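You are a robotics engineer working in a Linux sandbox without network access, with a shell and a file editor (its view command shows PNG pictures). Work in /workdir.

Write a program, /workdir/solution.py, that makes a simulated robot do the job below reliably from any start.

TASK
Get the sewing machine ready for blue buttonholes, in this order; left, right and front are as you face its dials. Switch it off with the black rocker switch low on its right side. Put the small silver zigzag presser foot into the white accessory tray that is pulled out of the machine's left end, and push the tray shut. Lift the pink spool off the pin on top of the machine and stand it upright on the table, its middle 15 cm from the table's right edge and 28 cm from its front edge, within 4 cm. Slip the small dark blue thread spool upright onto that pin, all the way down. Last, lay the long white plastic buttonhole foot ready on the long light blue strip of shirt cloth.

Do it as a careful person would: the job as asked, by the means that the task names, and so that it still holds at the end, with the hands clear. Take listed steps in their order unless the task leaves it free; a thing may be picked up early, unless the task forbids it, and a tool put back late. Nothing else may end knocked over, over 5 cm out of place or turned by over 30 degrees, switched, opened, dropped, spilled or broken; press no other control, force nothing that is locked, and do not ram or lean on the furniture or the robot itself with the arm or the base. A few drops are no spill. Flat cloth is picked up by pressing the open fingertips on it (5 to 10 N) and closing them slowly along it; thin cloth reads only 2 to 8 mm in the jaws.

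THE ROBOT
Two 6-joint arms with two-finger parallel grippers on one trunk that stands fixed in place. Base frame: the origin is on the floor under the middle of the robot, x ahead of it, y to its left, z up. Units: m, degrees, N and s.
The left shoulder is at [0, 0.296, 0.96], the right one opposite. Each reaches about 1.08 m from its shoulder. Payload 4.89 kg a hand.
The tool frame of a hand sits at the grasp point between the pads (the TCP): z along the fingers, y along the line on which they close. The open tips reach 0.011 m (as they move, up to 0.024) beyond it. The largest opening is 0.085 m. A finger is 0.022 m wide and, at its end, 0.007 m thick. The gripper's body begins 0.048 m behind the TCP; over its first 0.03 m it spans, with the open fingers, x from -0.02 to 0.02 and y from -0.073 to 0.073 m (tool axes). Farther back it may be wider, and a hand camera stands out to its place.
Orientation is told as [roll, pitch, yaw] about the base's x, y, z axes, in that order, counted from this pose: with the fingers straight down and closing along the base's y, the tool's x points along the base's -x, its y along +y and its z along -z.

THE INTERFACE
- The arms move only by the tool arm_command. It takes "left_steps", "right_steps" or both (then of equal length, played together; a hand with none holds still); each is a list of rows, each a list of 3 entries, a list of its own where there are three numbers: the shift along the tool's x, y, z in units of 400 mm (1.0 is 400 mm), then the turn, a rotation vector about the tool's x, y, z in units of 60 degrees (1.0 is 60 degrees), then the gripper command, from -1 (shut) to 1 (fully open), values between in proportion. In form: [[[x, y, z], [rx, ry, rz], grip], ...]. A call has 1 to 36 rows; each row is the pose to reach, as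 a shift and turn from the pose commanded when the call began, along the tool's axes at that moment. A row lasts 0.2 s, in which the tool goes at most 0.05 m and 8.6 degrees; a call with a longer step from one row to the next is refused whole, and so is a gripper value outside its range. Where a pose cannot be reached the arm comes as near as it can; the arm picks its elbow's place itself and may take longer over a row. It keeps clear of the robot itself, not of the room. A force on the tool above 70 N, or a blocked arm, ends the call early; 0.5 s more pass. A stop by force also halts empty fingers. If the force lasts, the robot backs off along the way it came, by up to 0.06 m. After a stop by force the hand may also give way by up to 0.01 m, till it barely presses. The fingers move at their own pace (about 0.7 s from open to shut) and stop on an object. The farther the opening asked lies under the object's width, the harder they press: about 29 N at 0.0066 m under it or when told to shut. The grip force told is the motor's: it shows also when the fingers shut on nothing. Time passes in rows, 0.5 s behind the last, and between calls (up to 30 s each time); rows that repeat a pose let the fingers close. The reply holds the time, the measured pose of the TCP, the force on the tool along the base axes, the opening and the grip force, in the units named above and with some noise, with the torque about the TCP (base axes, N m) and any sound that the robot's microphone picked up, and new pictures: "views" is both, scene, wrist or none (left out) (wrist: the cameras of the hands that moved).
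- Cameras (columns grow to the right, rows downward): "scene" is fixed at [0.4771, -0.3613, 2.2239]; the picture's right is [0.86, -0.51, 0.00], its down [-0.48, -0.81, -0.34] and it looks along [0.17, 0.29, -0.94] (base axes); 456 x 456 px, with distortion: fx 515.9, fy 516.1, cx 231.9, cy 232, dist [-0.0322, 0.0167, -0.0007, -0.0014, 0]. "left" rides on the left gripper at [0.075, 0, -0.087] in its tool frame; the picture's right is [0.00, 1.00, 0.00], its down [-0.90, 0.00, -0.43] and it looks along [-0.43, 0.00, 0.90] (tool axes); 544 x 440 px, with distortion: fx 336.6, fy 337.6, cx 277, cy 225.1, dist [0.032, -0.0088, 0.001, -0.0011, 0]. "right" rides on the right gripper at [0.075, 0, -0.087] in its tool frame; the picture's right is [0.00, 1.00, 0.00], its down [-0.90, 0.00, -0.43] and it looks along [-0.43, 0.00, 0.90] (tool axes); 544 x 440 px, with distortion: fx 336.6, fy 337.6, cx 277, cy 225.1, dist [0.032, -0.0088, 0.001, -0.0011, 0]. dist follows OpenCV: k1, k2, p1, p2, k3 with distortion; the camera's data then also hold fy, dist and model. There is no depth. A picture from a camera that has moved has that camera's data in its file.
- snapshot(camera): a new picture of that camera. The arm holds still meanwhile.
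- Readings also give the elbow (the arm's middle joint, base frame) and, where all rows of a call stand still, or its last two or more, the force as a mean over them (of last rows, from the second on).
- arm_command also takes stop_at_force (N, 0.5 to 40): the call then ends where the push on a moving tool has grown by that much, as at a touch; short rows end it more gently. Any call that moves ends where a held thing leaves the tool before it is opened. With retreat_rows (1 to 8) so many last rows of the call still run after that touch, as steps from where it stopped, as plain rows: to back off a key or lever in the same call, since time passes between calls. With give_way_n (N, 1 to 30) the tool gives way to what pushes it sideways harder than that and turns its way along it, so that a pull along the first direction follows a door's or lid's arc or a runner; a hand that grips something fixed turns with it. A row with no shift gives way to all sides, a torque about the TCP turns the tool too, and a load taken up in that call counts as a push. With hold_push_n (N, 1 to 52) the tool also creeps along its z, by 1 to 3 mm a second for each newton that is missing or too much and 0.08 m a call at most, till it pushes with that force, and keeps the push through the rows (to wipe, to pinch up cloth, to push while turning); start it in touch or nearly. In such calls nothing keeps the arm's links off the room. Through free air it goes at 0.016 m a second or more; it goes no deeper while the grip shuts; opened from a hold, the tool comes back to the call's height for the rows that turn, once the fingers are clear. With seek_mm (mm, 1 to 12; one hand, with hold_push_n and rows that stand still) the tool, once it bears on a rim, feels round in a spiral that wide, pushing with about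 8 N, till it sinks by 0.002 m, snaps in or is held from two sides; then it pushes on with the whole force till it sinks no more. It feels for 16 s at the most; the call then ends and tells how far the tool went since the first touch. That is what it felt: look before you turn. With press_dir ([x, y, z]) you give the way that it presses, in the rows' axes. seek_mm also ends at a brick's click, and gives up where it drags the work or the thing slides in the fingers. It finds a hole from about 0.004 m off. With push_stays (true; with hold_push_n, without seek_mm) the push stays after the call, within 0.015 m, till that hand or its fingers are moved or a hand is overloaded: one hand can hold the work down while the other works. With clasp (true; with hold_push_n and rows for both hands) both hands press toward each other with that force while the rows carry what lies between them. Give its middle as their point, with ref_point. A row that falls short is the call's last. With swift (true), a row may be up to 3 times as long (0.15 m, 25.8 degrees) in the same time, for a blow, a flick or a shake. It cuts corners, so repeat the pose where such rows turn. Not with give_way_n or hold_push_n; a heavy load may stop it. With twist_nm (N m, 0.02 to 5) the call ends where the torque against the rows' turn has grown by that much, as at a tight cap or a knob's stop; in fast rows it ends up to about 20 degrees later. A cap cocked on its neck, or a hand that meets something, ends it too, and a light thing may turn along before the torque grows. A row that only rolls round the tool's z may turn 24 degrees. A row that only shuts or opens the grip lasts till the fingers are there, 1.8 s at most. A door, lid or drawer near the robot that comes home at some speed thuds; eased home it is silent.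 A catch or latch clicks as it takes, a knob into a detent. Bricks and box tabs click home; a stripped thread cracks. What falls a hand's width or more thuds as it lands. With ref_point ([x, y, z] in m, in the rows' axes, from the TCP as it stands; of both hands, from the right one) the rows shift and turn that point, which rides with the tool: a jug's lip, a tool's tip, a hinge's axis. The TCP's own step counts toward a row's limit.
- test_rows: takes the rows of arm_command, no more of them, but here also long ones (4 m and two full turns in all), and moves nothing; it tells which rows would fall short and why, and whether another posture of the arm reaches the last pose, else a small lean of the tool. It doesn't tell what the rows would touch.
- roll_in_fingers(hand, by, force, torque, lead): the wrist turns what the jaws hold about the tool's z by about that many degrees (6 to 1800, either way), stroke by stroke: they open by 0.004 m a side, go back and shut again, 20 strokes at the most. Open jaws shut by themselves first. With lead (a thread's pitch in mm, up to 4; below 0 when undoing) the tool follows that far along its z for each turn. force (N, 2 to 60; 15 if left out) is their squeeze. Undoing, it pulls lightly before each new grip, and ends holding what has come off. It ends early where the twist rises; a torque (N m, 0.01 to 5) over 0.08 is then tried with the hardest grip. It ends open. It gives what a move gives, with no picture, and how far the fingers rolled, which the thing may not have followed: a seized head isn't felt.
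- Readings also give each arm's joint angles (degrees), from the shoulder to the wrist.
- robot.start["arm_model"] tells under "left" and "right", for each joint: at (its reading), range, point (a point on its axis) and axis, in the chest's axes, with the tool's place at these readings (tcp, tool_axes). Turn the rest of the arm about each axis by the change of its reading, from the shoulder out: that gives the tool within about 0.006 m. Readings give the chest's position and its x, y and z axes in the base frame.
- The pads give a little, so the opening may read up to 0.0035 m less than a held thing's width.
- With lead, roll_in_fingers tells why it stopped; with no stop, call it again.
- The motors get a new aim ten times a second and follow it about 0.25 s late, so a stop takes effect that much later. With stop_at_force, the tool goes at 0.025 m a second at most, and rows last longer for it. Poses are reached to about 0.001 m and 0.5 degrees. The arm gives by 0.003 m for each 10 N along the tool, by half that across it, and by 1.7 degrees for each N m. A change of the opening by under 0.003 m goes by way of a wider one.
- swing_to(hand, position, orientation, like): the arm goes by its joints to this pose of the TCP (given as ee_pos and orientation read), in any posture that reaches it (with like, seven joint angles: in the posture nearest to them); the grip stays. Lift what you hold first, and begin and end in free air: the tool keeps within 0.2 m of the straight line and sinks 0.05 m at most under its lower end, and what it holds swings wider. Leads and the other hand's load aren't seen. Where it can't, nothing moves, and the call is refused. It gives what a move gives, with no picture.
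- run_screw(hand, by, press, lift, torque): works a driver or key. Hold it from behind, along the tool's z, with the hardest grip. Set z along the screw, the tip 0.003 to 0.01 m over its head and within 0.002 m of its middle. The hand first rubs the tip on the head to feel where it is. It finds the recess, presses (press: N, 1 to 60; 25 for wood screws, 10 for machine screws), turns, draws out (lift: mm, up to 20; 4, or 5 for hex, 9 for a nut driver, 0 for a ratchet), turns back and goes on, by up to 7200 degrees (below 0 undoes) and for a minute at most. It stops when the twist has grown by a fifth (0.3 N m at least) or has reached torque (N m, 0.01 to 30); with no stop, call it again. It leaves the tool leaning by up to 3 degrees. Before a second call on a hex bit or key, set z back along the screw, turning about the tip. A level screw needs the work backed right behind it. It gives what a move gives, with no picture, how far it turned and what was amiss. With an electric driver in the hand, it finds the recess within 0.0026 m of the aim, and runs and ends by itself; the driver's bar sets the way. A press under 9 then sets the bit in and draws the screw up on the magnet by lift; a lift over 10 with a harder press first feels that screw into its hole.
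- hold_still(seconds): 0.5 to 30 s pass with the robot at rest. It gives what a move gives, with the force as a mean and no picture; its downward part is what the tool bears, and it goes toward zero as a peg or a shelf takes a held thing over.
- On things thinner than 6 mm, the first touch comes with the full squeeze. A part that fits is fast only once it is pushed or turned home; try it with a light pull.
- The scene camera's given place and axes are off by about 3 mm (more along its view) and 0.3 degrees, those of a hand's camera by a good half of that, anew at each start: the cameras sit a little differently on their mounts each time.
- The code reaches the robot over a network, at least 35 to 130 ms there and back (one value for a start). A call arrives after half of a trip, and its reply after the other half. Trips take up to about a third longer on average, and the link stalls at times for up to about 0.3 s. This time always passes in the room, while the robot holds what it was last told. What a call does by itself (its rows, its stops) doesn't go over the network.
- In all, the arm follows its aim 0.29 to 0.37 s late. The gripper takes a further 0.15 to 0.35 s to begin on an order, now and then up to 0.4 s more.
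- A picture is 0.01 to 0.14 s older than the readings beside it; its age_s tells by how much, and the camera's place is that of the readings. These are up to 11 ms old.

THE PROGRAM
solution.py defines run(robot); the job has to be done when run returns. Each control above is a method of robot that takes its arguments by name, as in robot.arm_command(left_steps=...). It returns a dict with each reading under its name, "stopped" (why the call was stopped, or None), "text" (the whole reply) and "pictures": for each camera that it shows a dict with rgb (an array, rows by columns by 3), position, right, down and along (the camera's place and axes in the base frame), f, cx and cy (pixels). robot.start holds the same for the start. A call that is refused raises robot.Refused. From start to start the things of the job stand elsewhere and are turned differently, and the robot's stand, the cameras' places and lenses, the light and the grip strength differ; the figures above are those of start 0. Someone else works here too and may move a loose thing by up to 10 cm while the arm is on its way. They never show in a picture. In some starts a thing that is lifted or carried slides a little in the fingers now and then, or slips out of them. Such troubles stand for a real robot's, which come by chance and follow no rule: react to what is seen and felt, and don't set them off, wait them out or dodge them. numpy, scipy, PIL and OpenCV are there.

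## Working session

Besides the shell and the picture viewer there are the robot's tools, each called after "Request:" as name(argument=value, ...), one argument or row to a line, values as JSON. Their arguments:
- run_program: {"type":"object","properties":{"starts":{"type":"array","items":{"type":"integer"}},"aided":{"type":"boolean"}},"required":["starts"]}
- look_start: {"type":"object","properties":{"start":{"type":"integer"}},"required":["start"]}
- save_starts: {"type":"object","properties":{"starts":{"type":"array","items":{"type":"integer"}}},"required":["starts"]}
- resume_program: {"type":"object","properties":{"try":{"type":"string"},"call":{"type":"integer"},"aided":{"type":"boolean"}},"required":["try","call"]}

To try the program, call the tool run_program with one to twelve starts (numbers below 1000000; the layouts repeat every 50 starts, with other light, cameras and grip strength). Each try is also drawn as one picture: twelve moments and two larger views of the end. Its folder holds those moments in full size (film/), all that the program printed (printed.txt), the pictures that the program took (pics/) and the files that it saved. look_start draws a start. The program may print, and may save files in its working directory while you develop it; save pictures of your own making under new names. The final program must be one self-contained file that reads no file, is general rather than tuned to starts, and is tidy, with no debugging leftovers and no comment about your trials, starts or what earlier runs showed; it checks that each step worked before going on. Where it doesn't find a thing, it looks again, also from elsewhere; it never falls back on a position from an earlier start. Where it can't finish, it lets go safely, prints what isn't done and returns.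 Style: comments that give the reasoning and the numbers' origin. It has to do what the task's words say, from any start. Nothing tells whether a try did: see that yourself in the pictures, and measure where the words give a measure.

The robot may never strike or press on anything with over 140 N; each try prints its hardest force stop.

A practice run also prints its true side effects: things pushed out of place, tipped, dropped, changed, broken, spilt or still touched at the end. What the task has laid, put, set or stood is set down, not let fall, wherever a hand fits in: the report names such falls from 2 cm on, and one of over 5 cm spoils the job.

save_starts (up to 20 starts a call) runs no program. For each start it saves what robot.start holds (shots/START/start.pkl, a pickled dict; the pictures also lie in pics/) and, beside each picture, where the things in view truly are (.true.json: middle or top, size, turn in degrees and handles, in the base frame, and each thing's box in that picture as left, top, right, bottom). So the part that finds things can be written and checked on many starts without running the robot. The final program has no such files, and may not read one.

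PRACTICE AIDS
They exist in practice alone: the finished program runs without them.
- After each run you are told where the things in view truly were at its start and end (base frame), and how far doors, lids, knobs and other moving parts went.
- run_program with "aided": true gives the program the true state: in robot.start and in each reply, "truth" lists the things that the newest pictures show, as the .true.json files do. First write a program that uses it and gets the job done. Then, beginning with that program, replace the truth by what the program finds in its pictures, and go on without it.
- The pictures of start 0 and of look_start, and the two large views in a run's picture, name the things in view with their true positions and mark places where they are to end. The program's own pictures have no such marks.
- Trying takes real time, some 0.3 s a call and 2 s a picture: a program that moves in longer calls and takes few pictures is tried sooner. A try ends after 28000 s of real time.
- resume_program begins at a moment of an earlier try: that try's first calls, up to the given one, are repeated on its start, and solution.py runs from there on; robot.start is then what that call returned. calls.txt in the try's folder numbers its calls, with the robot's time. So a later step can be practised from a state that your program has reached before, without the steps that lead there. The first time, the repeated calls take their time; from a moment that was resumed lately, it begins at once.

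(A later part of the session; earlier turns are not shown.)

View /workdir/runs/038_start169/film.png

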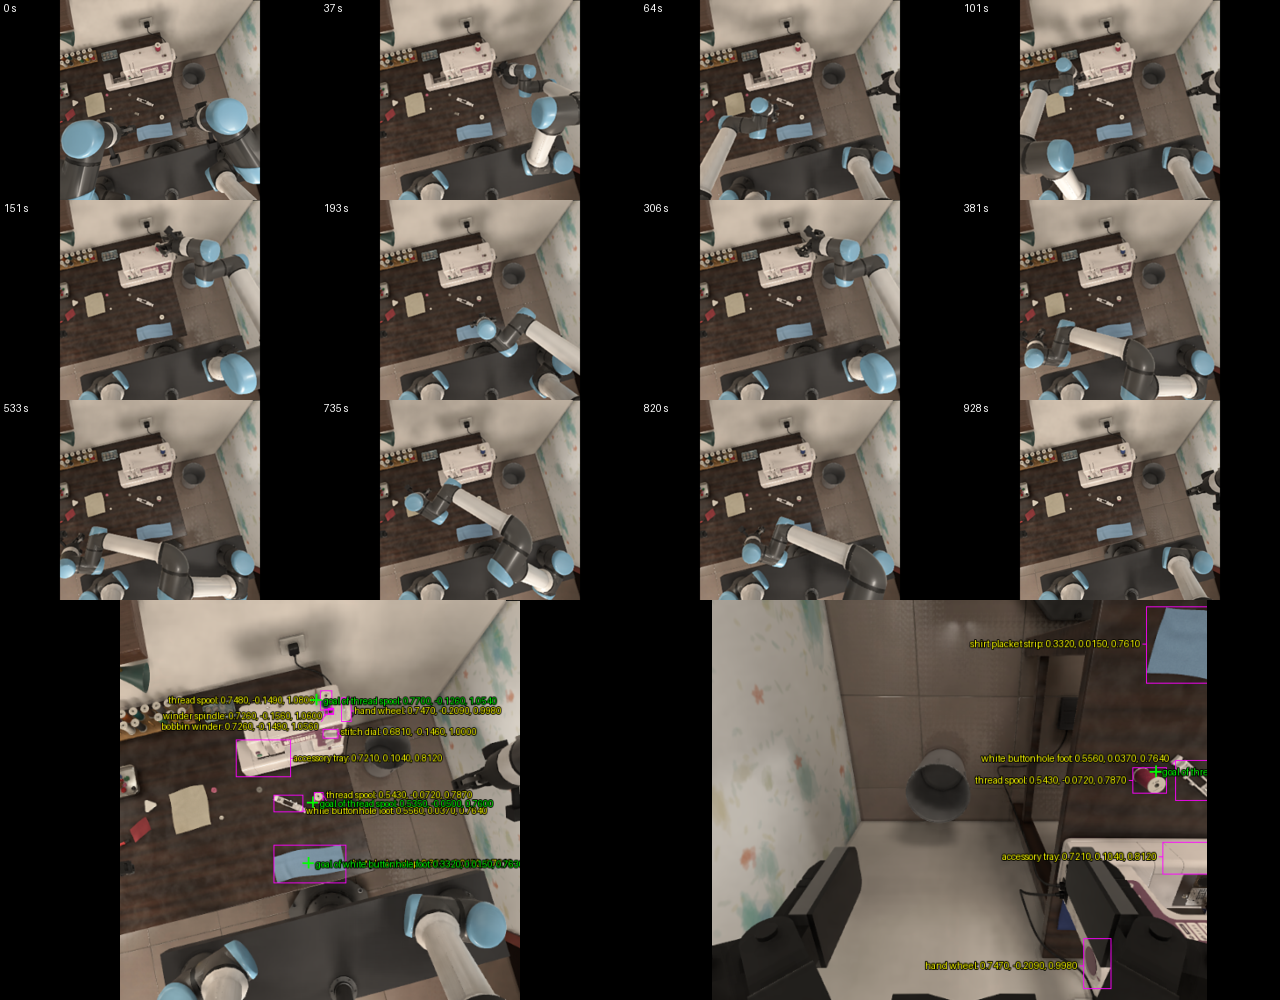

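View /workdir/runs/038_start172/film.png

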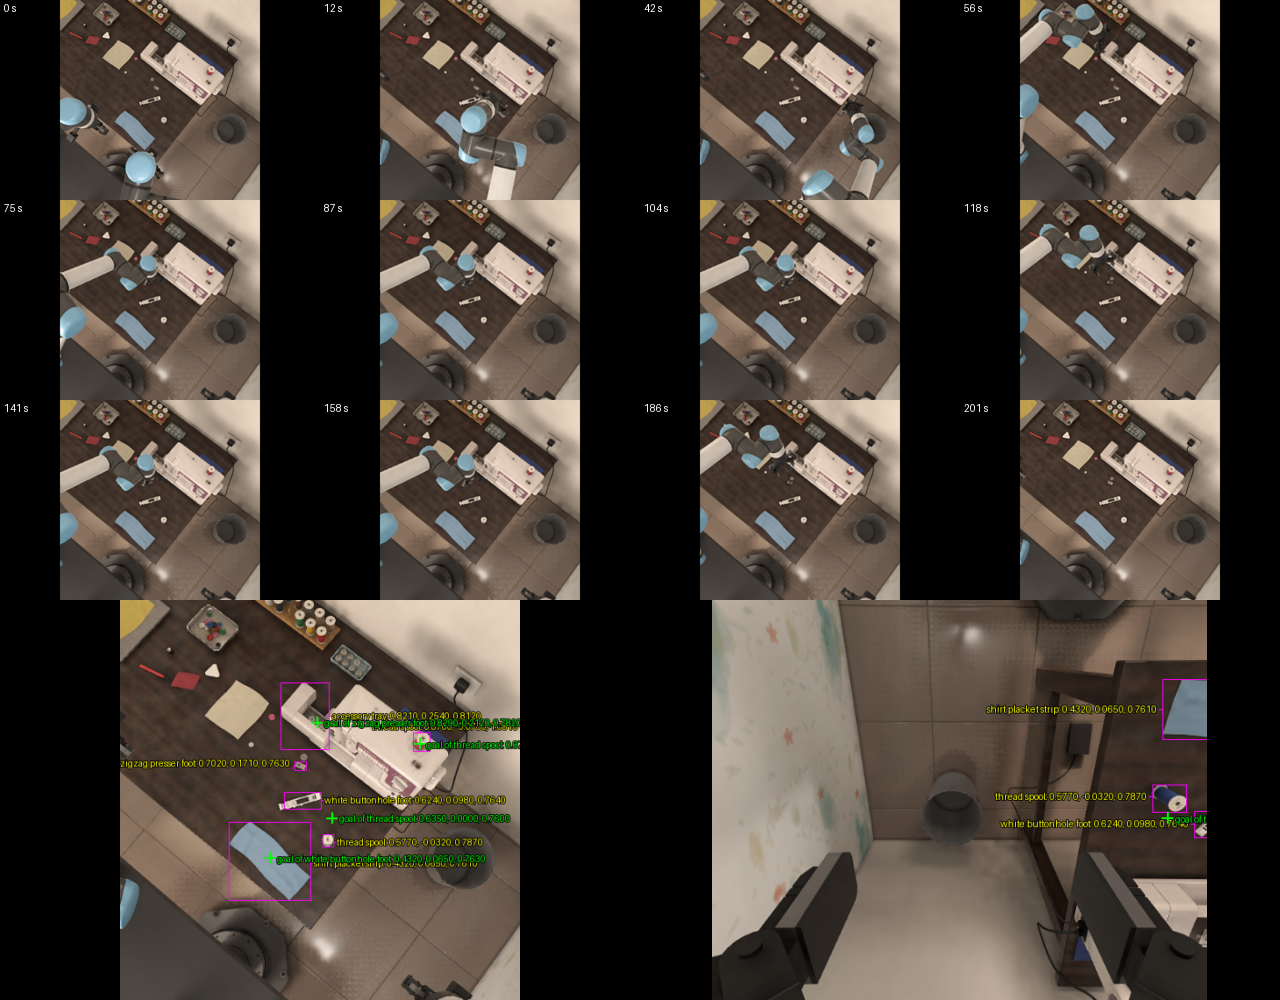

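```bash
cd /workdir && cat src/00_head.py src/25_room.py src/30_hand.py
```

```text
"""Get the sewing machine ready for blue buttonholes.

Lengths are in metres and angles in degrees. Sizes of the machine and of its parts were measured
on them; where anything stands is found anew in the pictures.
"""
import itertools
import math
from collections import namedtuple

import cv2
import numpy as np
from scipy.ndimage import gaussian_filter1d, grey_closing, map_coordinates
from scipy.optimize import least_squares
from scipy.spatial.transform import Rotation


class Trouble(Exception):
    """A step cannot be carried out or did not work."""


class Unreachable(Trouble):
    """No free way leads there; nothing has moved."""


class Slipped(Trouble):
    """What a hand held has left it."""

    def __init__(self, name, place):
        super().__init__(f"the {name} slipped out of the fingers")
        self.name, self.place = name, place


# ---------------------------------------------------------------------------------------------
# Geometry
# ---------------------------------------------------------------------------------------------

UP = np.array([0.0, 0.0, 1.0])
FINGERS_DOWN = np.diag([-1.0, 1.0, -1.0])   # the tool's axes at orientation [0, 0, 0]


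def vec(*values):
    return np.array(values, float)


def unit(v):
    return v / np.linalg.norm(v, axis=-1, keepdims=True)


def heading(azimuth):
    """The level unit vector at this angle from the base's x."""
    return vec(math.cos(math.radians(azimuth)), math.sin(math.radians(azimuth)), 0)


def azimuth_of(v):
    return math.degrees(math.atan2(v[1], v[0]))


def turn(axis, angle):
    """The rotation matrix about the axis 'x', 'y' or 'z'."""
    c, s = math.cos(math.radians(angle)), math.sin(math.radians(angle))
    return np.array({"x": [[1, 0, 0], [0, c, -s], [0, s, c]],
                     "y": [[c, 0, s], [0, 1, 0], [-s, 0, c]],
                     "z": [[c, -s, 0], [s, c, 0], [0, 0, 1]]}[axis], float)


def spin(rotation_vector):
    return Rotation.from_rotvec(rotation_vector, degrees=True).as_matrix()


def rotation_vector(matrix):
    return Rotation.from_matrix(matrix).as_rotvec(degrees=True)


def tool_axes(tilt, azimuth, roll=0):
    """Fingers lifted by `tilt` from straight down toward `azimuth`. They close along a level
    line, with the camera below them at roll 0 and above them at roll 180."""
    return turn("z", azimuth) @ turn("y", -tilt) @ FINGERS_DOWN @ turn("z", roll)


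class Pose(namedtuple("Pose", "p R")):
    """A frame: its origin, and its axes as the columns of R."""

    def __call__(self, local):
        return np.asarray(local, float) @ self.R.T + self.p

    def local(self, points):
        return (np.asarray(points, float) - self.p) @ self.R

    def shifted(self, shift):
        return Pose(self.p + shift, self.R)

    def raised(self, height):
        return self.shifted(height * UP)

    def backed(self, distance):
        return self.shifted(-distance * self.R[:, 2])

    def __matmul__(self, inner):
        return Pose(self(inner.p), self.R @ inner.R)

    def inverse(self):
        return Pose(-self.p @ self.R, self.R.T)

    @property
    def yaw(self):
        return azimuth_of(self.R[:, 0])


def level_pose(x, y, z, yaw):
    return Pose(vec(x, y, z), turn("z", yaw))


def grid(xs, ys, z=0.0):
    """Points at one height, indexed by x and y."""
    return np.stack(np.broadcast_arrays(np.asarray(xs, float)[:, None], np.asarray(ys, float), z), axis=-1)


def putting(tool_point, place, axes):
    """The tool pose with these axes that brings a point riding with the tool to `place`."""
    return Pose(place - axes @ tool_point, axes)


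# ---------------------------------------------------------------------------------------------
# The workplace
# ---------------------------------------------------------------------------------------------
# The machine's frame has its origin on the floor under the spool pin, x toward the machine's back
# and y to its left. The table's frame lies on the floor under its front right corner, with the
# same directions. So z is the height above the floor in both.

TABLE_Z = 0.76
PIN_SEAT_Z, PIN_TIP_Z, PIN_RADIUS = 1.054, 1.114, 0.0025
SWITCH_OFF = vec(-0.046, -0.0765, 0.8115)   # the middle of the rocker's lower half, marked O
TRAY_TRAVEL = 0.1
TRAY_TOP_Z, BIN_FLOOR_Z = 0.845, 0.782
TRAY_SHUT_Y = 0.285                         # the tray's end face
BIN_X, BIN_Y = (-0.062, -0.02), (0.241, 0.335)   # pulled out

TOP_X, TOP_Y = (-0.085, 0.03), (-0.072, 0.222)   # the machine's flat top, round the pin

SPOOL_RADIUS, SPOOL_HEIGHT = 0.015, 0.054
SPOOL_MIDDLE = SPOOL_HEIGHT / 2 * UP
FLANGE, HOLE_RADIUS = 0.002, 0.0039

MACHINE_BOXES = np.array([
    [*TOP_X, *TOP_Y, 0.915, 1.052],                     # head
    [-0.085, 0.03, -0.072, 0.205, TABLE_Z, 0.915],      # pillar, needle and presser bar
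    [-0.105, -0.08, -0.055, 0.16, 0.855, 1.035],        # dials
    [-0.089, -0.08, 0.16, 0.215, 0.93, 0.99],           # keys
    [-0.097, 0.03, -0.072, 0.222, TABLE_Z, 0.845],      # bed
    [-0.097, 0.025, 0.2, 0.29, TABLE_Z, 0.78],          # base plate
    [-0.063, 0.023, 0.2, 0.236, TABLE_Z, TRAY_TOP_Z],   # free arm
    [-0.065, 0.02, -0.1, -0.07, 0.955, 1.04],           # hand wheel
    [-0.052, -0.036, -0.04, -0.015, 1.05, 1.075],       # bobbin winder
    [-0.012, 0.008, 0.09, 0.15, 1.05, 1.068],           # thread guides
    [-0.012, 0.06, -0.16, -0.07, 0.4, 0.826],           # leads
    [0.28, 1.0, -2.0, 2.0, 0.0, 3.0],                   # back wall
    [-2.0, 1.0, -2.0, -0.78, 0.0, 3.0],                 # side wall
    [0.03, 0.3, 0.29, 1.5, 1.3, 1.4],                   # shelf
    [0.15, 0.3, 0.42, 0.62, 0.9, 1.3],                  # lamp
    [0.11, 0.3, 0.24, 1.5, TABLE_Z, 0.9],               # thread rack and jars
    [-0.25, 0.3, 0.58, 1.5, TABLE_Z, 0.8],              # other sewing things
])
TRAY_BOXES = np.array([                                 # pulled out
    [-0.092, -0.0625, 0.221, 0.385, TABLE_Z, TRAY_TOP_Z],   # front cover
    [-0.092, 0.018, 0.335, 0.389, TABLE_Z, TRAY_TOP_Z],     # end cap with its grip
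    [-0.02, -0.016, 0.236, 0.34, TABLE_Z, 0.806],           # the bin's back wall
])
TABLE_BOX = np.array([[-0.56, 0.28, -0.08, 1.6, 0.65, TABLE_Z]])
ROBOT_BOXES = np.array([[-0.15, 0.17, -0.56, 0.56, 0.0, 0.8], [-0.15, 0.02, -0.05, 0.05, 0.8, 2.0]])   # plate, mast
BASE = level_pose(0, 0, 0, 0)


class Room:
    """What the arms have to keep clear of."""

    def __init__(self):
        self.machine = None   # the frames, once they are found
        self.table = None
        self.tray_out = TRAY_TRAVEL
        self.pin_radius = SPOOL_RADIUS   # with what is on it
        self.things = {}      # balls (x, y, z, radius) round the loose things, by name

    def boxes(self, ignore=()):
        tray = TRAY_BOXES + (self.tray_out - TRAY_TRAVEL) * vec(0, 0, 1, 1, 0, 0)
        pin = np.r_[self.pin_radius * vec(-1, 1, -1, 1), PIN_SEAT_Z, PIN_TIP_Z]
        return np.vstack([MACHINE_BOXES] + [box for name, box in (("tray", tray), ("pin", pin)) if name not in ignore])

    def gap(self, pads, rest, ignore=()):
        """The least gap between the balls and the room. The pads may come down to the table."""
        if self.machine is None:
            return 1.0
        balls = np.vstack([pads, rest])
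        gaps = [box_gaps(balls, self.boxes(ignore), self.machine).min(), box_gaps(rest, TABLE_BOX, self.machine).min(initial=1)]
        gaps += [ball_gaps(balls, thing).min() for name, thing in self.things.items() if name not in ignore]
        return min(gaps)

    def in_sight(self, eye, points):
        """Which of the points the machine does not hide from `eye`."""
        eye = self.machine.local(eye)
        rays = self.machine.local(points) - eye
        rays[rays == 0] = 1e-9
        clear = np.ones(points.shape[:-1], bool)
        for box in self.boxes():
            low, high = (box[0::2] - eye) / rays, (box[1::2] - eye) / rays
            clear &= np.minimum(low, high).max(axis=-1).clip(min=0) > np.maximum(low, high).min(axis=-1).clip(max=1)
        return clear


# ---------------------------------------------------------------------------------------------
# Moving a hand
# ---------------------------------------------------------------------------------------------

MAX_ROWS, MAX_TURN = 36, 140      # for one call; the turn stays well under a half one
ROW_SHIFT, ROW_TURN = 0.04, 7.0   # a little under the 0.05 m and 8.6 degrees that a row may have
FEEL_SHIFT = 0.0015               # a stop acts 0.3 s late: rows this short overshoot by about 2 mm
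TRAVEL_GAP = 0.025
NO_LOAD = np.zeros((0, 4))
CRUISE_Z = TABLE_Z + SPOOL_HEIGHT + 0.006   # nothing loose on the table is taller

# The hand camera in the tool's frame, as the robot's data give it.
CAMERA_MOUNT = Pose(vec(0.075, 0, -0.0875), turn("y", -25.55) @ turn("z", 90))


def between(a, b, share):
    return Pose(a.p + share * (b.p - a.p), spin(share * rotation_vector(b.R @ a.R.T)) @ a.R)


def angle_between(a, b):
    return np.linalg.norm(rotation_vector(b.R @ a.R.T))


def rows_between(a, b):
    return max(np.linalg.norm(b.p - a.p) / ROW_SHIFT, angle_between(a, b) / ROW_TURN)


def eased(length):
    """Shares of a way that is `length` full rows long, with a gentle start and end."""
    count = math.ceil(length) + (2 if length > 1.5 else 1)
    speed = np.minimum(np.minimum(np.arange(count) + 0.7, np.arange(count)[::-1] + 0.7), 2.0)
    return np.cumsum(speed) / speed.sum()


def hide_fingers(picture, opening):
    """Each finger shows as its pad and, below that in the picture, its links."""
    tip, half = tip_length(opening), opening / 2
    pad = [(x, half + y, tip + z) for x in (-0.012, 0.012)
           for y, z in ((-0.0005, 0.0005), (0.007, 0.0005), (-0.0005, -0.039), (0.012, -0.025), (0.018, -0.039))]
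    links = [(x, half + y, tip + z) for x in (-0.015, 0.02)
             for y, z in ((0.001, -0.039), (0.031, -0.044), (0.05, -0.075), (0, -0.075))]
    for part, side in itertools.product((pad, links), (np.eye(3), MIRROR)):
        picture.hide(part @ side, CAMERA_MOUNT @ picture.mount_error)


class Hand:
    def __init__(self, robot, side, room):
        self.robot, self.side, self.room = robot, side, room
        self.arm = Arm(robot.start, side)
        self.other = None
        self.grip = 1.0
        self.holding = None            # the name of what it holds,
        self.held = None               # that thing's frame in the tool's,
        self.load = NO_LOAD            # and balls round it
        self.clicked = False           # whether a click was heard in the last move
        self.mount_error = None
        self.open_view = self.developed(robot.start, WIDEST)   # tells what the open fingers hide
        self.read(robot.start)
        self.aim = self.pose           # the pose last commanded, from which the next rows count

    def read(self, reply):
        turned = Rotation.from_euler("xyz", reply[self.side + "_orientation"], degrees=True)
        self.pose = Pose(np.array(reply[self.side + "_ee_pos"], float), turned.as_matrix() @ FINGERS_DOWN)
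        self.angles = np.delete(np.array(reply[self.side + "_joint angles"], float), 2)
        self.opening = reply[self.side + "_opening"]
        self.force = np.array(reply[self.side + "_contact_force"], float)

    def hold(self, name, held=None):
        self.holding, self.held = name, held
        self.load = thing_balls(name, held) if name else NO_LOAD

    # ----- what is free -----

    def balls(self, angles, opening):
        """The balls of the pads (with the load), of the rest of the hand and of the links."""
        pose, links = self.arm.chain(angles)
        pads, rest = gripper_balls(opening)
        pads = np.vstack([pads, self.load])
        return np.c_[pose(pads[:, :3]), pads[:, 3]], np.c_[pose(rest[:, :3]), rest[:, 3]], links

    def gap_at(self, angles, opening=None, ignore=(), cruising=False):
        pads, rest, links = self.balls(angles, self.opening if opening is None else opening)
        balls = np.vstack([pads, rest, links])
        # The upper arm (the links' first five balls) is always near the robot's own plate.
        gaps = [self.room.gap(pads, np.vstack([rest, links]), ignore),
                box_gaps(np.vstack([pads, rest, links[5:]]), ROBOT_BOXES, BASE).min(),
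                ball_gaps(np.vstack([pads, rest]), links[:10]).min()]
        if "other arm" not in ignore:
            gaps.append(ball_gaps(balls, np.vstack(self.other.balls(self.other.angles, WIDEST))).min() - 0.02)
        if cruising:
            gaps.append(np.min(balls[:, 2] - balls[:, 3]) - CRUISE_Z + TRAVEL_GAP)
        return min(gaps)

    def gap(self, poses, opening=None, ignore=()):
        """The least gap over these poses; -1 if one is out of reach."""
        joints = [self.arm.joints(pose) for pose in poses]
        if any(j is None for j in joints) or np.abs(np.diff(joints, axis=0)).max(initial=0) > 90:
            return -1.0
        return min(self.gap_at(j, opening, ignore) for j in joints)

    def is_free(self, stations, need):
        """Whether straight moves through these poses keep this gap. It is checked every centimetre."""
        way = [between(a, b, share) for a, b in zip(stations, stations[1:])
               for share in np.linspace(0, 1, 2 + int(4 * rows_between(a, b)))]
        return all(self.gap(pair) > need for pair in zip(way, way[1:]))

    def effort(self, pose):
        """How far the joints have to turn to get there."""
        return np.abs((self.arm.joints(pose) - self.angles) * [2, 2, 1.5, 1, 1, 0.5]).sum()

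    # ----- moves -----

    def rows(self, poses):
        rows, last = [], np.zeros(3)
        for pose in poses:
            turned = rotation_vector(self.aim.R.T @ pose.R)
            # Past half a turn the rotation vector has to grow on, not jump to the opposite way round.
            last = turned - 360 * unit(turned) if np.linalg.norm(turned - last) > 180 else turned
            rows.append([(self.aim.local(pose.p) / 0.4).tolist(), (last / 60).tolist(), self.grip])
        return {self.side + "_steps": rows}

    def play(self, poses, **options):
        """Go through the poses, one a row. Gives why the robot stopped early, or None."""
        self.clicked = False
        while poses:
            count = min([MAX_ROWS] + [k + 1 for k, pose in enumerate(poses) if angle_between(self.aim, pose) > MAX_TURN])
            part, poses = poses[:count], poses[count:]
            reply = self.robot.arm_command(**self.rows(part), **options)
            self.read(reply)
            short = np.linalg.norm(self.pose.p - part[-1].p) > 0.012
            stopped = reply["stopped"] or ("short of its aim" if short else None)
            # The tool rests up to 2 mm off its aim, differently each time. So the aim is reckoned on
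            # and only drawn a little toward the reading, unless a stop has changed it.
            self.aim = between(part[-1], self.pose, 1 if stopped else 0.25)
            self.clicked |= "heard: click" in reply["text"]
            lost = "left the tool" in (stopped or "")
            if self.holding and (lost or self.opening < 0.002):
                name = self.holding
                self.hold(None)
                raise Slipped(name, self.pose.p)
            if lost:   # late news of a slip that the opening has told already: go on from the nearest row
                poses = part[np.argmin([rows_between(self.aim, pose) for pose in part]):] + poses
            elif stopped:
                return stopped
        return None

    def free_move(self, poses):
        stopped = self.play(poses)
        if stopped or np.linalg.norm(self.force) > 20:
            raise Trouble(f"the {self.side} arm met something ({stopped or 'it feels a push'})")

    def line(self, target):
        """Go straight to a pose through free air."""
        self.free_move([between(self.aim, target, share) for share in eased(rows_between(self.aim, target))])

    def settle(self, target, within):
        """Go to a pose and take out what is left of the error. The next move keeps the correction."""
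        self.line(target)
        for _ in range(4):
            self.aim = between(self.aim, self.pose, 0.7)
            if np.linalg.norm(target.p - self.pose.p) < within:
                break
            self.line(target)

    def feel(self, target, force, row_shift=FEEL_SHIFT):
        """Go slowly toward a pose. Tells whether a touch of this force ended the move."""
        count = max(2, math.ceil(np.linalg.norm(target.p - self.aim.p) / row_shift))
        stopped = self.play([between(self.aim, target, (k + 1) / count) for k in range(count)], stop_at_force=force)
        if stopped and "as much as was asked" not in stopped:
            raise Trouble(f"the {self.side} arm met something ({stopped})")
        return stopped is not None

    def seek_down(self):
        """Bear down lightly, feel round for a hole and sink into it."""
        self.play([self.aim] * 3, hold_push_n=4, seek_mm=5, press_dir=(self.aim.R.T @ -UP).tolist())
        self.aim = self.pose

    def open_to(self, opening):
        grip = float(np.clip(2 * opening / WIDEST - 1, -1, 1))
        if grip != self.grip:
            self.grip = grip
            if self.play([self.aim]):   # a stop halts the fingers on their way
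                self.play([self.aim])

    def let_go(self, opening):
        self.hold(None)
        self.open_to(opening)

    def route(self, goal):
        """Joint angles from here to `goal` between which straight joint moves are free."""
        here = self.arm.joints(self.aim, spare=0)
        here = self.angles if here is None else here
        there = self.arm.joints(goal)
        if there is None:
            raise Unreachable(f"the {self.side} arm cannot reach there")
        ends = [self.gap_at(j, cruising=True) for j in (here, there)]

        def free(a, b):
            for j in np.linspace(a, b, math.ceil(np.abs(b - a).max() / 2.5) + 2):
                # Close to a tight end the way can only be as wide as it is there.
                need = min([TRAVEL_GAP] + [gap - 0.003 + 0.0005 * np.abs(j - end).max()
                                           for gap, end in zip(ends, (here, there))])
                if self.gap_at(j, cruising=True) < need:
                    return False
            return True

        def lifted(pose, other):
            """Stations over a pose: straight up, drawn toward the robot, or level with the other end."""
            home = unit((self.arm.shoulder @ self.arm.mirror - pose.p) * [1, 1, 0])
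            shifts = [up * UP + back * home for back in (0, 0.1, 0.2) for up in (0, 0.05, 0.12, 0.22) if up or back]
            shifts += [(other.p[2] - pose.p[2] + up) * UP for up in (0, 0.05) if other.p[2] > pose.p[2]]
            return [j for j in (self.arm.joints(pose.shifted(s)) for s in shifts) if j is not None]

        outs = [here] + [j for j in lifted(self.pose, goal) if free(here, j)]
        ins = [there] + [j for j in lifted(goal, self.pose) if free(j, there)]
        ways = sorted((np.array([here, a, b, there]) for a in outs for b in ins),
                      key=lambda way: np.linalg.norm(np.diff(way, axis=0), axis=1).sum())
        for way in ways:
            if free(way[1], way[2]):
                return way
        raise Unreachable(f"no free way for the {self.side} arm")

    def travel(self, goal):
        """Go to a pose by a free way. It is laid out in joint angles, so that no joint meets its limit."""
        way = self.route(goal)
        fine = np.vstack([np.linspace(a, b, math.ceil(np.abs(b - a).max()) + 1, endpoint=False)
                          for a, b in zip(way, way[1:])] + [way[-1]])
        poses = [self.arm.chain(j)[0] for j in fine]
        rows = np.cumsum([0] + [max(rows_between(a, b), np.abs(step).max() / 9, 1e-9)
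                                for a, b, step in zip(poses, poses[1:], np.diff(fine, axis=0))])
        at = eased(rows[-1]) * rows[-1]
        poses = [self.arm.chain(j)[0] for j in np.column_stack([np.interp(at, rows, c) for c in fine.T])]
        if "fall short" in self.robot.test_rows(**self.rows(poses[::math.ceil(len(poses) / MAX_ROWS)]))["text"]:
            raise Unreachable(f"the {self.side} arm cannot follow the way")
        self.free_move(poses)

    def carry_low(self, goals):
        """Go to one of the goals, and give its index. If there is a free way close over the table, straight
        or with one bend, take that: what slips from so low comes to no harm."""
        bends = [np.zeros(3)] + [r * heading(a) for r in (0.05, 0.1) for a in range(0, 360, 45)]
        for bend, (index, goal), early in itertools.product(bends, enumerate(goals), (0.5, 0.0, 1.0)):
            # The hand turns the way round that its first and last joints allow.
            rough = (self.arm.joints(goal) - self.angles) @ vec(1, 0, 0, 0, 0, -1) * np.linalg.det(self.arm.mirror)
            turned = rough + (azimuth_of(goal.R[:, 1]) - azimuth_of(self.aim.R[:, 1]) - rough + 180) % 360 - 180
            middle = Pose((self.aim.p + goal.p) / 2 + bend, turn("z", early * turned) @ self.aim.R)
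            if self.is_free([self.aim, middle, goal], np.clip(min(self.gap([self.aim]), self.gap([goal])) - 0.002, 0, 0.008)):
                self.line(middle)
                self.line(goal)
                return index
        self.carry_high(goals[0].raised(CRUISE_Z - TABLE_Z))
        self.line(goals[0])
        return 0

    def carry_high(self, goal):
        """Lift the load over all that lies on the table, and go to a pose by any free way."""
        above = self.aim.raised(CRUISE_Z - TABLE_Z)
        if self.gap([above]) > 0:
            self.line(above)
        self.travel(goal)

    def hoist(self, ways, goal):
        """Carry the load low to the foot of one of the ways, and along that to the goal."""
        if ways:
            for pose in ways[self.carry_low([way[0] for way in ways])][1:]:
                self.line(pose)
        else:
            self.carry_high(goal)

    def park(self):
        """Wait high up, in front of the own shoulder and turned a little outward."""
        for pan in (-20, -8, 5):
            angles = vec(pan, -20, 95, 75, 90, pan)
            if self.gap_at(angles, ignore=("other arm",)) > 0.05:
                break
        if np.abs(angles - self.angles).max() > 3:
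            self.travel(self.arm.chain(angles)[0])

    # ----- the camera -----

    def developed(self, reply, opening):
        picture = Picture(reply["pictures"][self.side], self.mount_error)
        hide_fingers(picture, opening)
        return picture

    def picture(self):
        """A new picture. The first that shows the open fingers clearly also tells how the camera sits."""
        reply = self.robot.snapshot(camera=self.side)
        if self.mount_error is None and self.opening > WIDEST - 0.002:
            self.mount_error = find_mount_error(Picture(reply["pictures"][self.side]))
        return self.developed(reply, self.opening)

    def viewpoint(self, points, distance, toward):
        """A free pose that shows the points, above the fingers in the picture if it can be, from
        about the direction `toward`."""
        options = []
        for tilt, azimuth, roll, off in itertools.product(range(-20, 81, 10), range(-90, 91, 15), (0, 180), (14, 22)):
            axes = tool_axes(tilt, azimuth, roll)
            sight = turn("y", -off)[:, 2]
            error = math.degrees(math.acos(np.clip(-axes @ sight @ toward, -1, 1)))
            pose = putting(CAMERA_MOUNT.p + distance * sight, points.mean(axis=0), axes)
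            if error < 30 and self.arm.joints(pose, spare=0.015) is not None:
                camera = pose @ CAMERA_MOUNT
                shown = self.open_view.shows(points, camera) & self.room.in_sight(camera.p, points)
                # A degree off the direction weighs as much as 15 degrees of joint travel or 1 % hidden.
                options.append((15 * error + self.effort(pose) - 1500 * shown.mean(), len(options), pose))
        for _, _, pose in sorted(options):
            if self.gap_at(self.arm.joints(pose), WIDEST, cruising=True) > TRAVEL_GAP:
                return pose
        raise Unreachable(f"the {self.side} hand finds no place to look from")

    def look(self, points, distance, toward=UP):
        self.open_to(WIDEST)
        self.travel(self.viewpoint(np.reshape(points, (-1, 3)), distance, toward))
        return self.picture()
```

```bash
cd /workdir && sed -n 1,420p src/50_job.py
```

```text
# ---------------------------------------------------------------------------------------------
# The job
# ---------------------------------------------------------------------------------------------

TRIES = 8                      # for each step
HOVER = 0.07                   # the last look at a foot is taken from this far above the grip
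LOW = 0.018                    # things are carried this high over the table, clear of the feet and the bobbin
TOUCH = 2.5                    # N, about four times the force reading's noise
PINK_PLACE = vec(0.28, 0.15, TABLE_Z)   # in the table's frame, as the task gives it

# A foot is taken from straight above, across its width: (width, places along it with the best first).
# On the zigzag foot the pads have to cover the upturned toes: held by its flat sole alone, it rolls
# over. On the buttonhole foot they keep off the tabs.
FOOT_GRIPS = {ZIGZAG: (0.016, [0.005]), BUTTONHOLE: (0.0208, [0.011, 0.025, 0.04, -0.0425])}
FOOT_PLAY = 0.014              # the fingers open by this much more than a foot's width
SPOOL_WIDTH, SPOOL_PLAY = 0.028, 0.018   # the opening on the thread; this much more leaves 8 mm beside each flange
SPOOL_OPENING = SPOOL_WIDTH + SPOOL_PLAY
OVER_PIN = PIN_TIP_Z - PIN_SEAT_Z + 0.009   # the lift that takes a spool clear of the pin
SPOOL_TILTS = (52, 56, 60)
FALLEN_TILTS = (58, 64, 70, 75)   # flatter than that, the hand's body would meet the table
SEARCH_PLACES = ((0.27, 0.3), (0.27, 0.12), (0.1, 0.2), (0.15, 0.45), (0.38, 0.48), (0.58, 0.5), (0.2, 0.7))


def spool_grip(spool, azimuth, tilt):
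    """A spool is taken above its middle with slanted fingers. The steeper they are, the better they
    clear what lies on the table; from a tilt of 50 degrees on, the camera sees both the top and the
    lower end of the spool, and the flatter they are, the farther the arm reaches at the pin."""
    return putting(vec(0, 0, 0.01), spool.p + 0.036 * UP, tool_axes(tilt, azimuth, 180))


def before(grip):
    """Where the hand waits above a spool's grip."""
    return grip.raised(0.06).backed(0.03)


def over_ground(grip, width, ground):
    """The grip, drawn back as far as it takes for the pads to stay 1.5 mm over this height."""
    pads = np.vstack([gripper_balls(opening)[0] for opening in (width, width + SPOOL_PLAY)])
    low = np.min(grip(pads[:, :3])[:, 2] - 1.4 * pads[:, 3]) - ground - 0.0015   # their corners stand out of the balls
    return grip.backed(min(low, 0) / grip.R[2, 2])


def lean(frame):
    return math.degrees(math.acos(np.clip(frame.R[2, 2], -1, 1)))


def upright(hand, place, share=1.0):
    """The tool pose that brings the held spool's underside to `place` and takes its lean out."""
    spool = hand.pose @ hand.held
    axis = unit(np.cross(spool.R[:, 2], UP) + 1e-12)
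    return putting(hand.held.p, place, spin(share * lean(spool) * axis) @ hand.pose.R)


def ring(middle, radius):
    return middle + rim(radius, 0, range(0, 360, 30))[:, 0]


def distance(a, b):
    return np.linalg.norm((a - b)[:2])


def best(options, score, least=-math.inf):
    """The option with the highest score, if that is over `least`; else None."""
    scores = [score(option) for option in options]
    return options[np.argmax(scores)] if len(scores) and max(scores) > least else None


class Job:
    def __init__(self, robot):
        self.room = Room()
        self.left, self.right = Hand(robot, "left", self.room), Hand(robot, "right", self.room)
        self.left.other, self.right.other = self.right, self.left
        self.on_table = {ZIGZAG, BUTTONHOLE, BLUE, CLOTH}
        self.seen = {}          # the frames of loose things, where they were last seen
        self.fallen = set()     # the things that have slipped and have not been taken up again
        self.empty_tray = None  # what look_at_tray gave before the zigzag foot was fetched
        self.spool_hand = None  # the hand that serves the pin,
        self.spool_tilt = None  # and the tilt of its fingers there

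    def use(self, hand):
        hand.other.park()
        return hand

    def free_ways(self, hand, routes, goal):
        """The free ones of these routes for the held thing, as tool poses that end with the goal. A route's
        places are in the machine's frame."""
        ways = [[putting(hand.held.p, self.room.machine(place), goal.R) for place in route] + [goal] for route in routes]
        return [way for way in ways if hand.is_free(way, min(0.005, hand.gap([goal]) - 0.001))]

    # ----- looking -----

    def note(self, picture):
        """Take down where the picture shows the loose things, and give these."""
        things = TableView(picture, self.room, self.on_table).things
        for name, frame in things.items():
            self.place(name, frame)
        return things

    def place(self, name, frame):
        self.seen[name] = frame
        if name != CLOTH:
            self.room.things[name] = thing_balls(name, frame)

    def find(self, hand, name):
        """Look for a thing where it was last seen, and then all over the table, with either hand."""
        reach, far = (0.13, 0.42) if name == CLOTH else (0.07, 0.3)
        places = [self.seen[name].p] if name in self.seen else []
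        places += [self.room.table([x, y, TABLE_Z]) for x, y in SEARCH_PLACES]
        # A spool's thread shows only in a slanted view, and the lamp's glare moves with the view.
        slants = [unit(vec(-0.5, 0, 1)), UP] if name in THREAD_RADIUS else [UP, unit(vec(-0.5, 0, 1))]
        for place, slant in [(places[0], slant) for slant in slants] + [(p, s) for s in slants for p in places[1:]]:
            for looker in (hand, hand.other):
                try:
                    things = self.note(self.use(looker).look(ring(place, reach), far, self.room.machine.R @ slant))
                except Unreachable:
                    continue
                if name in things:
                    self.use(hand)
                    return things[name]
                break
        raise Trouble(f"the {name} is nowhere to be seen on the table")

    def look_again(self, hand, name):
        """Where a thing is now that the hand is near: someone may have moved it meanwhile. If glare or the
        picture's edge spoils this view, the hand looks from elsewhere and comes back."""
        here = hand.aim
        if name not in self.note(hand.picture()):
            self.find(hand, name)
            hand.travel(here)
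        return self.seen[name]

    def survey(self):
        """Find the machine, the table's edges and what lies about."""
        room, pictures = self.room, []
        # Nothing is known yet, so the hands stay at their start height, far over the table.
        for azimuth in (0, 30, -30):
            for hand, y in ((self.left, 0.28), (self.right, -0.24)):
                hand.travel(Pose(vec(0.45, y, 1.28), tool_axes(35, azimuth)))
                pictures.append(hand.picture())
            room.machine = find_machine(pictures[-2:])
            if room.machine is not None:
                break
        else:
            raise Trouble("the sewing machine is nowhere to be seen")
        hand = self.use(self.right)
        close = hand.look(room.machine(PANEL_EDGES[::6, 0]), 0.38, room.machine.R @ unit(vec(-1, 0, 1)))
        room.machine = fit_machine([close], room.machine, [8, 5, 3, 2]) or room.machine
        pictures = []
        corner = room.machine(grid(np.linspace(-0.55, -0.15, 5), np.linspace(-0.11, 0.25, 5), TABLE_Z))
        for far, slant in ((0.5, (0, -0.2)), (0.46, (0.1, 0.25)), (0.56, (-0.2, 0)), (0.42, (0.2, -0.3))):
            pictures.append(hand.look(corner, far, room.machine.R @ unit(vec(*slant, 1))))
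            room.table = find_table(pictures, room.machine) if len(pictures) > 1 else None
            if room.table is not None:
                break
        else:
            raise Trouble("the table's edges are not to be seen")
        for picture in pictures:
            self.note(picture)
        for name in (CLOTH, BUTTONHOLE, BLUE):   # the hands have to keep clear of these from the first step on
            if name not in self.seen:
                self.find(hand, name)

    # ----- the switch -----

    def switch_off(self):
        """Press the rocker's O with one corner of the shut fingers, which leaves the I half free."""
        hand, machine = self.use(self.right), self.room.machine
        corner, inward = vec(-FINGER_HALF_WIDTH, FINGER_THICKNESS, tip_length(0)), machine.R[:, 1]
        press = best([putting(corner, machine(SWITCH_OFF), machine.R @ tool_axes(45, azimuth)) for azimuth in (50, 60, 70)],
                     lambda pose: min(0.004, hand.gap([pose.backed(0.05), pose.backed(0.012)], 0)), 0)
        if press is None:
            raise Trouble("the switch is out of reach")
        hand.open_to(WIDEST)
        hand.travel(press.backed(0.08))
        rocker = find_rocker(hand.picture(), machine)
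        if rocker is None:
            picture = hand.look(machine(SWITCH_OFF - [0, 0.03, 0]), 0.2, machine.R @ unit(vec(-1, -1, 0.7)))
            rocker = find_rocker(picture, machine)
            hand.travel(press.backed(0.08))
        if rocker is None:
            raise Trouble("the switch is not to be seen")
        mark, on = rocker
        if on:
            press = putting(corner, mark - 0.001 * machine.R[:, 0] - 0.003 * UP, press.R)   # low, for leverage
            hand.open_to(0)
            hand.settle(press.shifted(-0.012 * inward), 0.0012)
            hand.feel(press.shifted(0.008 * inward), 8, 0.001)   # it rocks over at about 4 N, after 3 mm
            clicked = hand.clicked
            hand.line(press.shifted(-0.02 * inward))
            hand.line(press.backed(0.08))
            hand.open_to(WIDEST)
            rocker = find_rocker(hand.picture(), machine)
            if rocker[1] if rocker else not clicked:
                raise Trouble("the switch has not rocked over")

    # ----- the feet -----

    def foot_grip(self, hand, name, foot):
        """The best free pose for taking a foot, with the open tips on the table; or None."""
        width, places = FOOT_GRIPS[name]
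        tips = vec(0, 0, tip_length(width + FOOT_PLAY))
        # With the zigzag foot's heel on the camera's side, the fingers stay off the tray's high front cover.
        options = [(putting(tips, foot([along, 0, 0]), tool_axes(0, foot.yaw + flip)),
                    rank + 10 * (name == ZIGZAG and flip > 0)) for rank, along in enumerate(places) for flip in (0, 180)]

        def score(option):
            pose, rank = option
            gap = min(hand.gap([pose, pose.raised(0.035)], width + FOOT_PLAY, (name, "other arm")),
                      hand.gap([pose.raised(HOVER)], WIDEST, (name, "other arm")))
            return -1 if gap < 0.002 else 1 + min(gap, 0.008) - 0.001 * rank - 1e-6 * hand.effort(pose)

        option = best(options, score, 0)
        return option and option[0]

    def drag_clear(self, hand, name, foot):
        """Draw a foot out with a fingertip on its back, to where there is room for the hand."""
        spot = foot([0.025 if name == BUTTONHOLE else 0, 0, 0.006])
        # Steep fingers press best; flat ones reach a foot that lies against the machine.
        steep = [putting(vec(0.008, 0, tip_length(0)), spot, tool_axes(20, azimuth)) for azimuth in (0, -30, 30, -60, 60)]
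        flat = [putting(vec(-0.01, 0, tip_length(0)), spot - back * heading(azimuth), tool_axes(68, azimuth, 180))
                for back in (0, 0.004) for azimuth in (0, -30, 30, -60, 60)]

        def room(press):
            return min(0.01, hand.gap([press.backed(0.09), press, press.shifted(shift)], 0, (name,)))

        for length, azimuth in itertools.product((0.03, 0.05, 0.08), (180, 150, -150, 120, -120, 90, -90, 60, -60, 0)):
            shift = length * self.room.machine.R @ heading(azimuth)
            way = [share * shift for share in np.linspace(0, 1, round(length / 0.005) + 1)]
            gaps = [self.room.gap(foot_balls(foot.shifted(step), name), NO_LOAD, (name,)) for step in way]
            if (min(gaps) < min(gaps[0] - 0.001, 0.005) or gaps[-1] < 0.02
                    or not self.foot_grip(hand, name, foot.shifted(shift))):
                continue
            press = best(steep, room, 0.002) or best(flat, room, 0.002)
            if press is not None:
                break
        else:
            raise Trouble(f"there is no room to take the {name}")
        hand.travel(press.backed(0.09))
        if distance(self.look_again(hand, name).p, foot.p) > 0.004:
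            return
        hand.open_to(0)
        hand.line(press.raised(0.01))
        hand.feel(press.raised(-0.008), TOUCH, 0.001)
        pressed = hand.aim.raised(-0.001)   # the arm's give makes about 3 N of this millimetre
        hand.free_move([pressed.shifted(step) for step in way])
        hand.line(hand.aim.backed(0.09))
        self.place(name, foot.shifted(shift))

    def take_foot(self, hand, name):
        """Grip a foot, with the tips on the table."""
        width, foot = FOOT_GRIPS[name][0], self.find(hand, name)
        for _ in range(TRIES):
            aimed = self.foot_grip(hand, name, foot)
            if aimed is None:
                self.drag_clear(hand, name, foot)
                foot = self.find(hand, name)
                continue
            hand.travel(aimed.raised(HOVER))
            foot = self.look_again(hand, name)
            grip = self.foot_grip(hand, name, foot)
            if grip and distance(grip.p, aimed.p) < 0.015 and angle_between(grip, aimed) < 20:
                break
        else:
            raise Trouble(f"the {name} is not where it was seen")
        hand.open_to(width + FOOT_PLAY)
        hand.settle(grip.raised(0.015), 0.0012)
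        if not hand.feel(grip.raised(-0.008), TOUCH) or hand.pose.p[2] > grip.p[2] + 0.003:
            raise Trouble(f"the fingertips did not come down beside the {name}")
        # The tips stay on the table, as the zigzag foot's sole is only 2 mm thick; but they must not
        # press on the cloth, which they would pinch up. They reach 1 mm farther as they shut.
        if np.all(np.abs(self.seen[CLOTH].local(grip.p)[:2]) < CLOTH_SIZE / 2 + 0.025):
            hand.line(hand.aim.raised(0.002))
        hand.open_to(width - 0.004)   # a light grip first lets the foot turn into line
        hand.open_to(0)
        if not 0.4 * width < hand.opening < width + 0.003:
            raise Trouble(f"the fingers missed the {name}")
        hand.hold(name, grip.inverse() @ foot)
        self.room.things.pop(name)

    def lay_foot(self, hand, end):
        """From close above it, bring the tool down to `end` and leave the held foot there."""
        name, foot = hand.holding, end @ hand.held
        hand.feel(end.raised(-0.008), TOUCH)
        if hand.pose.p[2] > end.p[2] + 0.004:   # one end hangs down: let the table turn it level
            hand.feel(end.raised(-0.008), 2 * TOUCH)
        hand.line(hand.aim.raised(0.001))
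        hand.let_go(FOOT_GRIPS[name][0] + FOOT_PLAY)
        hand.line(end.raised(HOVER))
        self.place(name, foot)

    def look_at_tray(self):
        """A picture from above the tray, the place it was taken from, and where it shows the tray's end."""
        hand, machine = self.use(self.left), self.room.machine
        end = TRAY_SHUT_Y + self.room.tray_out
        along = np.linspace(max(end - 0.12, 0.25), end + 0.02, 5)
        points = machine(grid(np.linspace(-0.08, 0.02, 4), along, TRAY_TOP_Z + 0.003))
        for far, slant in ((0.19, (0, 0)), (0.25, (-0.15, 0.1)), (0.3, (-0.3, 0.2))):
            picture = hand.look(points, far, machine.R @ unit(vec(*slant, 1)))
            tray = find_tray(picture, machine)
            if tray is not None:
                self.room.tray_out = tray[1]
                return picture, hand.aim, machine.shifted(machine.R @ vec(tray[0], tray[1] - TRAY_TRAVEL, 0))
        raise Trouble("the tray is not to be seen")

    def stow_zigzag_foot(self):
        hand = self.use(self.left)
        if self.empty_tray is None:
            self.empty_tray = self.look_at_tray()
        elif self.foot_in_tray():
            return
        if self.room.tray_out < TRAY_TRAVEL - 0.015:
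            raise Trouble("the tray is not pulled out")
        tray = self.empty_tray[2]
        self.take_foot(hand, ZIGZAG)
        held = hand.held
        hand.line(hand.aim.raised(LOW))
        # The hand fits only between the machine's head and the tray's end cap, closing along the tray
        # and nearly upright; it leans back as little as the reach asks for.
        over, inside, down = TRAY_TOP_Z + 0.014, BIN_FLOOR_Z + 0.04, BIN_FLOOR_Z + 0.02

        def at(x, tilt, roll, z):
            return putting(held.p, tray([x, 0.303, z]), tray.R @ tool_axes(tilt, 0, roll))

        def score(option):
            gap = hand.gap([at(*option, z) for z in (over, inside, down + 0.003)], hand.opening + 0.005)
            return min(gap, 0.002) - 1e-5 * option[1] - 0.01 * abs(option[0] - np.mean(BIN_X))

        option = best(list(itertools.product((-0.043, -0.041, -0.039, -0.037), range(0, 19, 3), (0, 180))), score, -0.005)
        if option is None:
            raise Trouble("the tray is out of reach")
        # It is hoisted far enough in front of the tray for the hand to fit in there, should it slip. The bin's
        # back wall is low. So it goes straight on down, a little off the front cover, and is lined up only there.
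        routes = [[(x, y, TABLE_Z + LOW), (x, y, over)] for x in (-0.14, -0.17) for y in (0.3, 0.26, 0.34)]
        hand.hoist(self.free_ways(hand, routes, at(*option, over)), at(*option, over))
        hand.line(at(*option, inside).shifted(0.004 * tray.R[:, 0]))
        hand.settle(at(*option, inside), 0.001)
        hand.feel(at(*option, BIN_FLOOR_Z - 0.003), 3, 0.002)
        if hand.pose(held.p)[2] > down + 0.004:
            raise Trouble("the zigzag foot did not go down into the tray")
        hand.line(hand.aim.raised(0.001))
        hand.let_go(hand.opening + 0.006)
        hand.line(at(*option, over + 0.01))
        if not self.foot_in_tray():
            raise Trouble("the zigzag foot does not show in the tray")

    def foot_in_tray(self):
        empty, viewpoint, tray = self.empty_tray
        self.left.travel(viewpoint)
        self.left.open_to(WIDEST)
        # The foot covers 5 cm2, of which some may be hidden or as grey as the bin.
        if bin_change(empty, self.left.picture(), tray) > 1e-4:
            self.on_table.discard(ZIGZAG)
        return ZIGZAG not in self.on_table

    def shut_tray(self):
        """Push the middle of the end cap, below its grip, with one corner of the shut fingers."""
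        hand, machine = self.use(self.left), self.room.machine
        corner, end = vec(-FINGER_HALF_WIDTH, -FINGER_THICKNESS, tip_length(0)), TRAY_SHUT_Y + self.room.tray_out

        def at(azimuth, y):
            return putting(corner, machine([-0.035, y, 0.81]), machine.R @ tool_axes(45, azimuth))

        azimuth = best((-80, -65, -50, -35), lambda a: min(0.01, hand.gap(
            [at(a, end + 0.025).raised(0.06), at(a, end + 0.025), at(a, TRAY_SHUT_Y)], 0, ("tray",))), 0)
        if azimuth is None:
            raise Trouble("the tray's end is out of reach")
        hand.open_to(0)
        hand.travel(at(azimuth, end + 0.025).raised(0.06))
        hand.line(at(azimuth, end + 0.025))
        hand.feel(at(azimuth, TRAY_SHUT_Y - 0.009), 15, 0.004)   # it slides at a few newtons
        self.room.tray_out = machine.local(hand.pose(corner))[1] - TRAY_SHUT_Y
        hand.line(at(azimuth, TRAY_SHUT_Y + self.room.tray_out + 0.05))
        self.look_at_tray()
        if self.room.tray_out > 0.003:
            raise Trouble("the tray has not gone all the way in")

    def lay_buttonhole_foot(self):
        foot, cloth = self.seen[BUTTONHOLE], self.seen[CLOTH]
        hand = self.use(max((self.left, self.right), key=lambda hand: (
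            hand.gap([Pose(cloth.p + 0.02 * UP, FINGERS_DOWN)], ignore=("other arm",)) > 0,
            self.foot_grip(hand, BUTTONHOLE, foot) is not None, -distance(hand.arm.shoulder @ hand.arm.mirror, foot.p))))
        self.find(hand, CLOTH)
        self.take_foot(hand, BUTTONHOLE)
        hand.line(hand.aim.raised(LOW))
        cloth = self.seen[CLOTH]
        # With its guide the foot reaches from -72 to 54 mm, so its own middle goes 9 mm past the strip's.
        ends = [cloth @ level_pose(0, 0, 0.002, flip) @ level_pose(0.009, 0, 0, 0) @ hand.held.inverse() for flip in (0, 180)]
        ends = sorted((end for end in ends if hand.gap([end, end.raised(HOVER)], ignore=("other arm",)) > 0), key=hand.effort)
        if not ends:
            raise Trouble("the strip of cloth is out of reach")
        self.lay_foot(hand, ends[hand.carry_low([end.raised(LOW) for end in ends])])
        cloth, foot = self.find(hand, CLOTH), self.find(hand, BUTTONHOLE)
        if np.any(np.abs(cloth.local(foot_balls(foot, BUTTONHOLE)[:, :3])[:, :2]) > CLOTH_SIZE / 2 - 0.008):
            raise Trouble("the buttonhole foot is not wholly on the strip")

    # ----- the spools -----

    def pin_grip(self):
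        """The hand for the spools, and its grip on a spool that sits on the pin."""
        seat = self.room.machine.raised(PIN_SEAT_Z)

        def score(option):
            hand, azimuth, tilt = option
            grip = spool_grip(seat, azimuth, tilt)
            gap = hand.gap([grip, grip.raised(0.07), before(grip)], WIDEST, ("pin", "other arm"))
            if gap < 0.002:
                return -1
            # Keep the elbow bent and the roll off its limit, so that there is room for corrections.
            angles = hand.arm.joints(grip.raised(0.07))
            return (1000 * min(gap, 0.01) + min(angles[2], 50) / 5 + min(175 - abs(angles[5]), 15) / 3
                    + 5 * (angles[4] < 90) + 4 * (hand is self.right) + (60 - tilt) / 2)

        option = best(list(itertools.product((self.right, self.left), range(-90, 91, 5), SPOOL_TILTS)), score, 0)
        if option is None:
            raise Trouble("the pin is out of reach")
        self.spool_hand, azimuth, self.spool_tilt = option
        return self.use(self.spool_hand), spool_grip(seat, azimuth, self.spool_tilt)

    def table_grips(self, hand, name, spool, tilt):
        """The free grips on a spool that stands on the table, each with a score."""
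```

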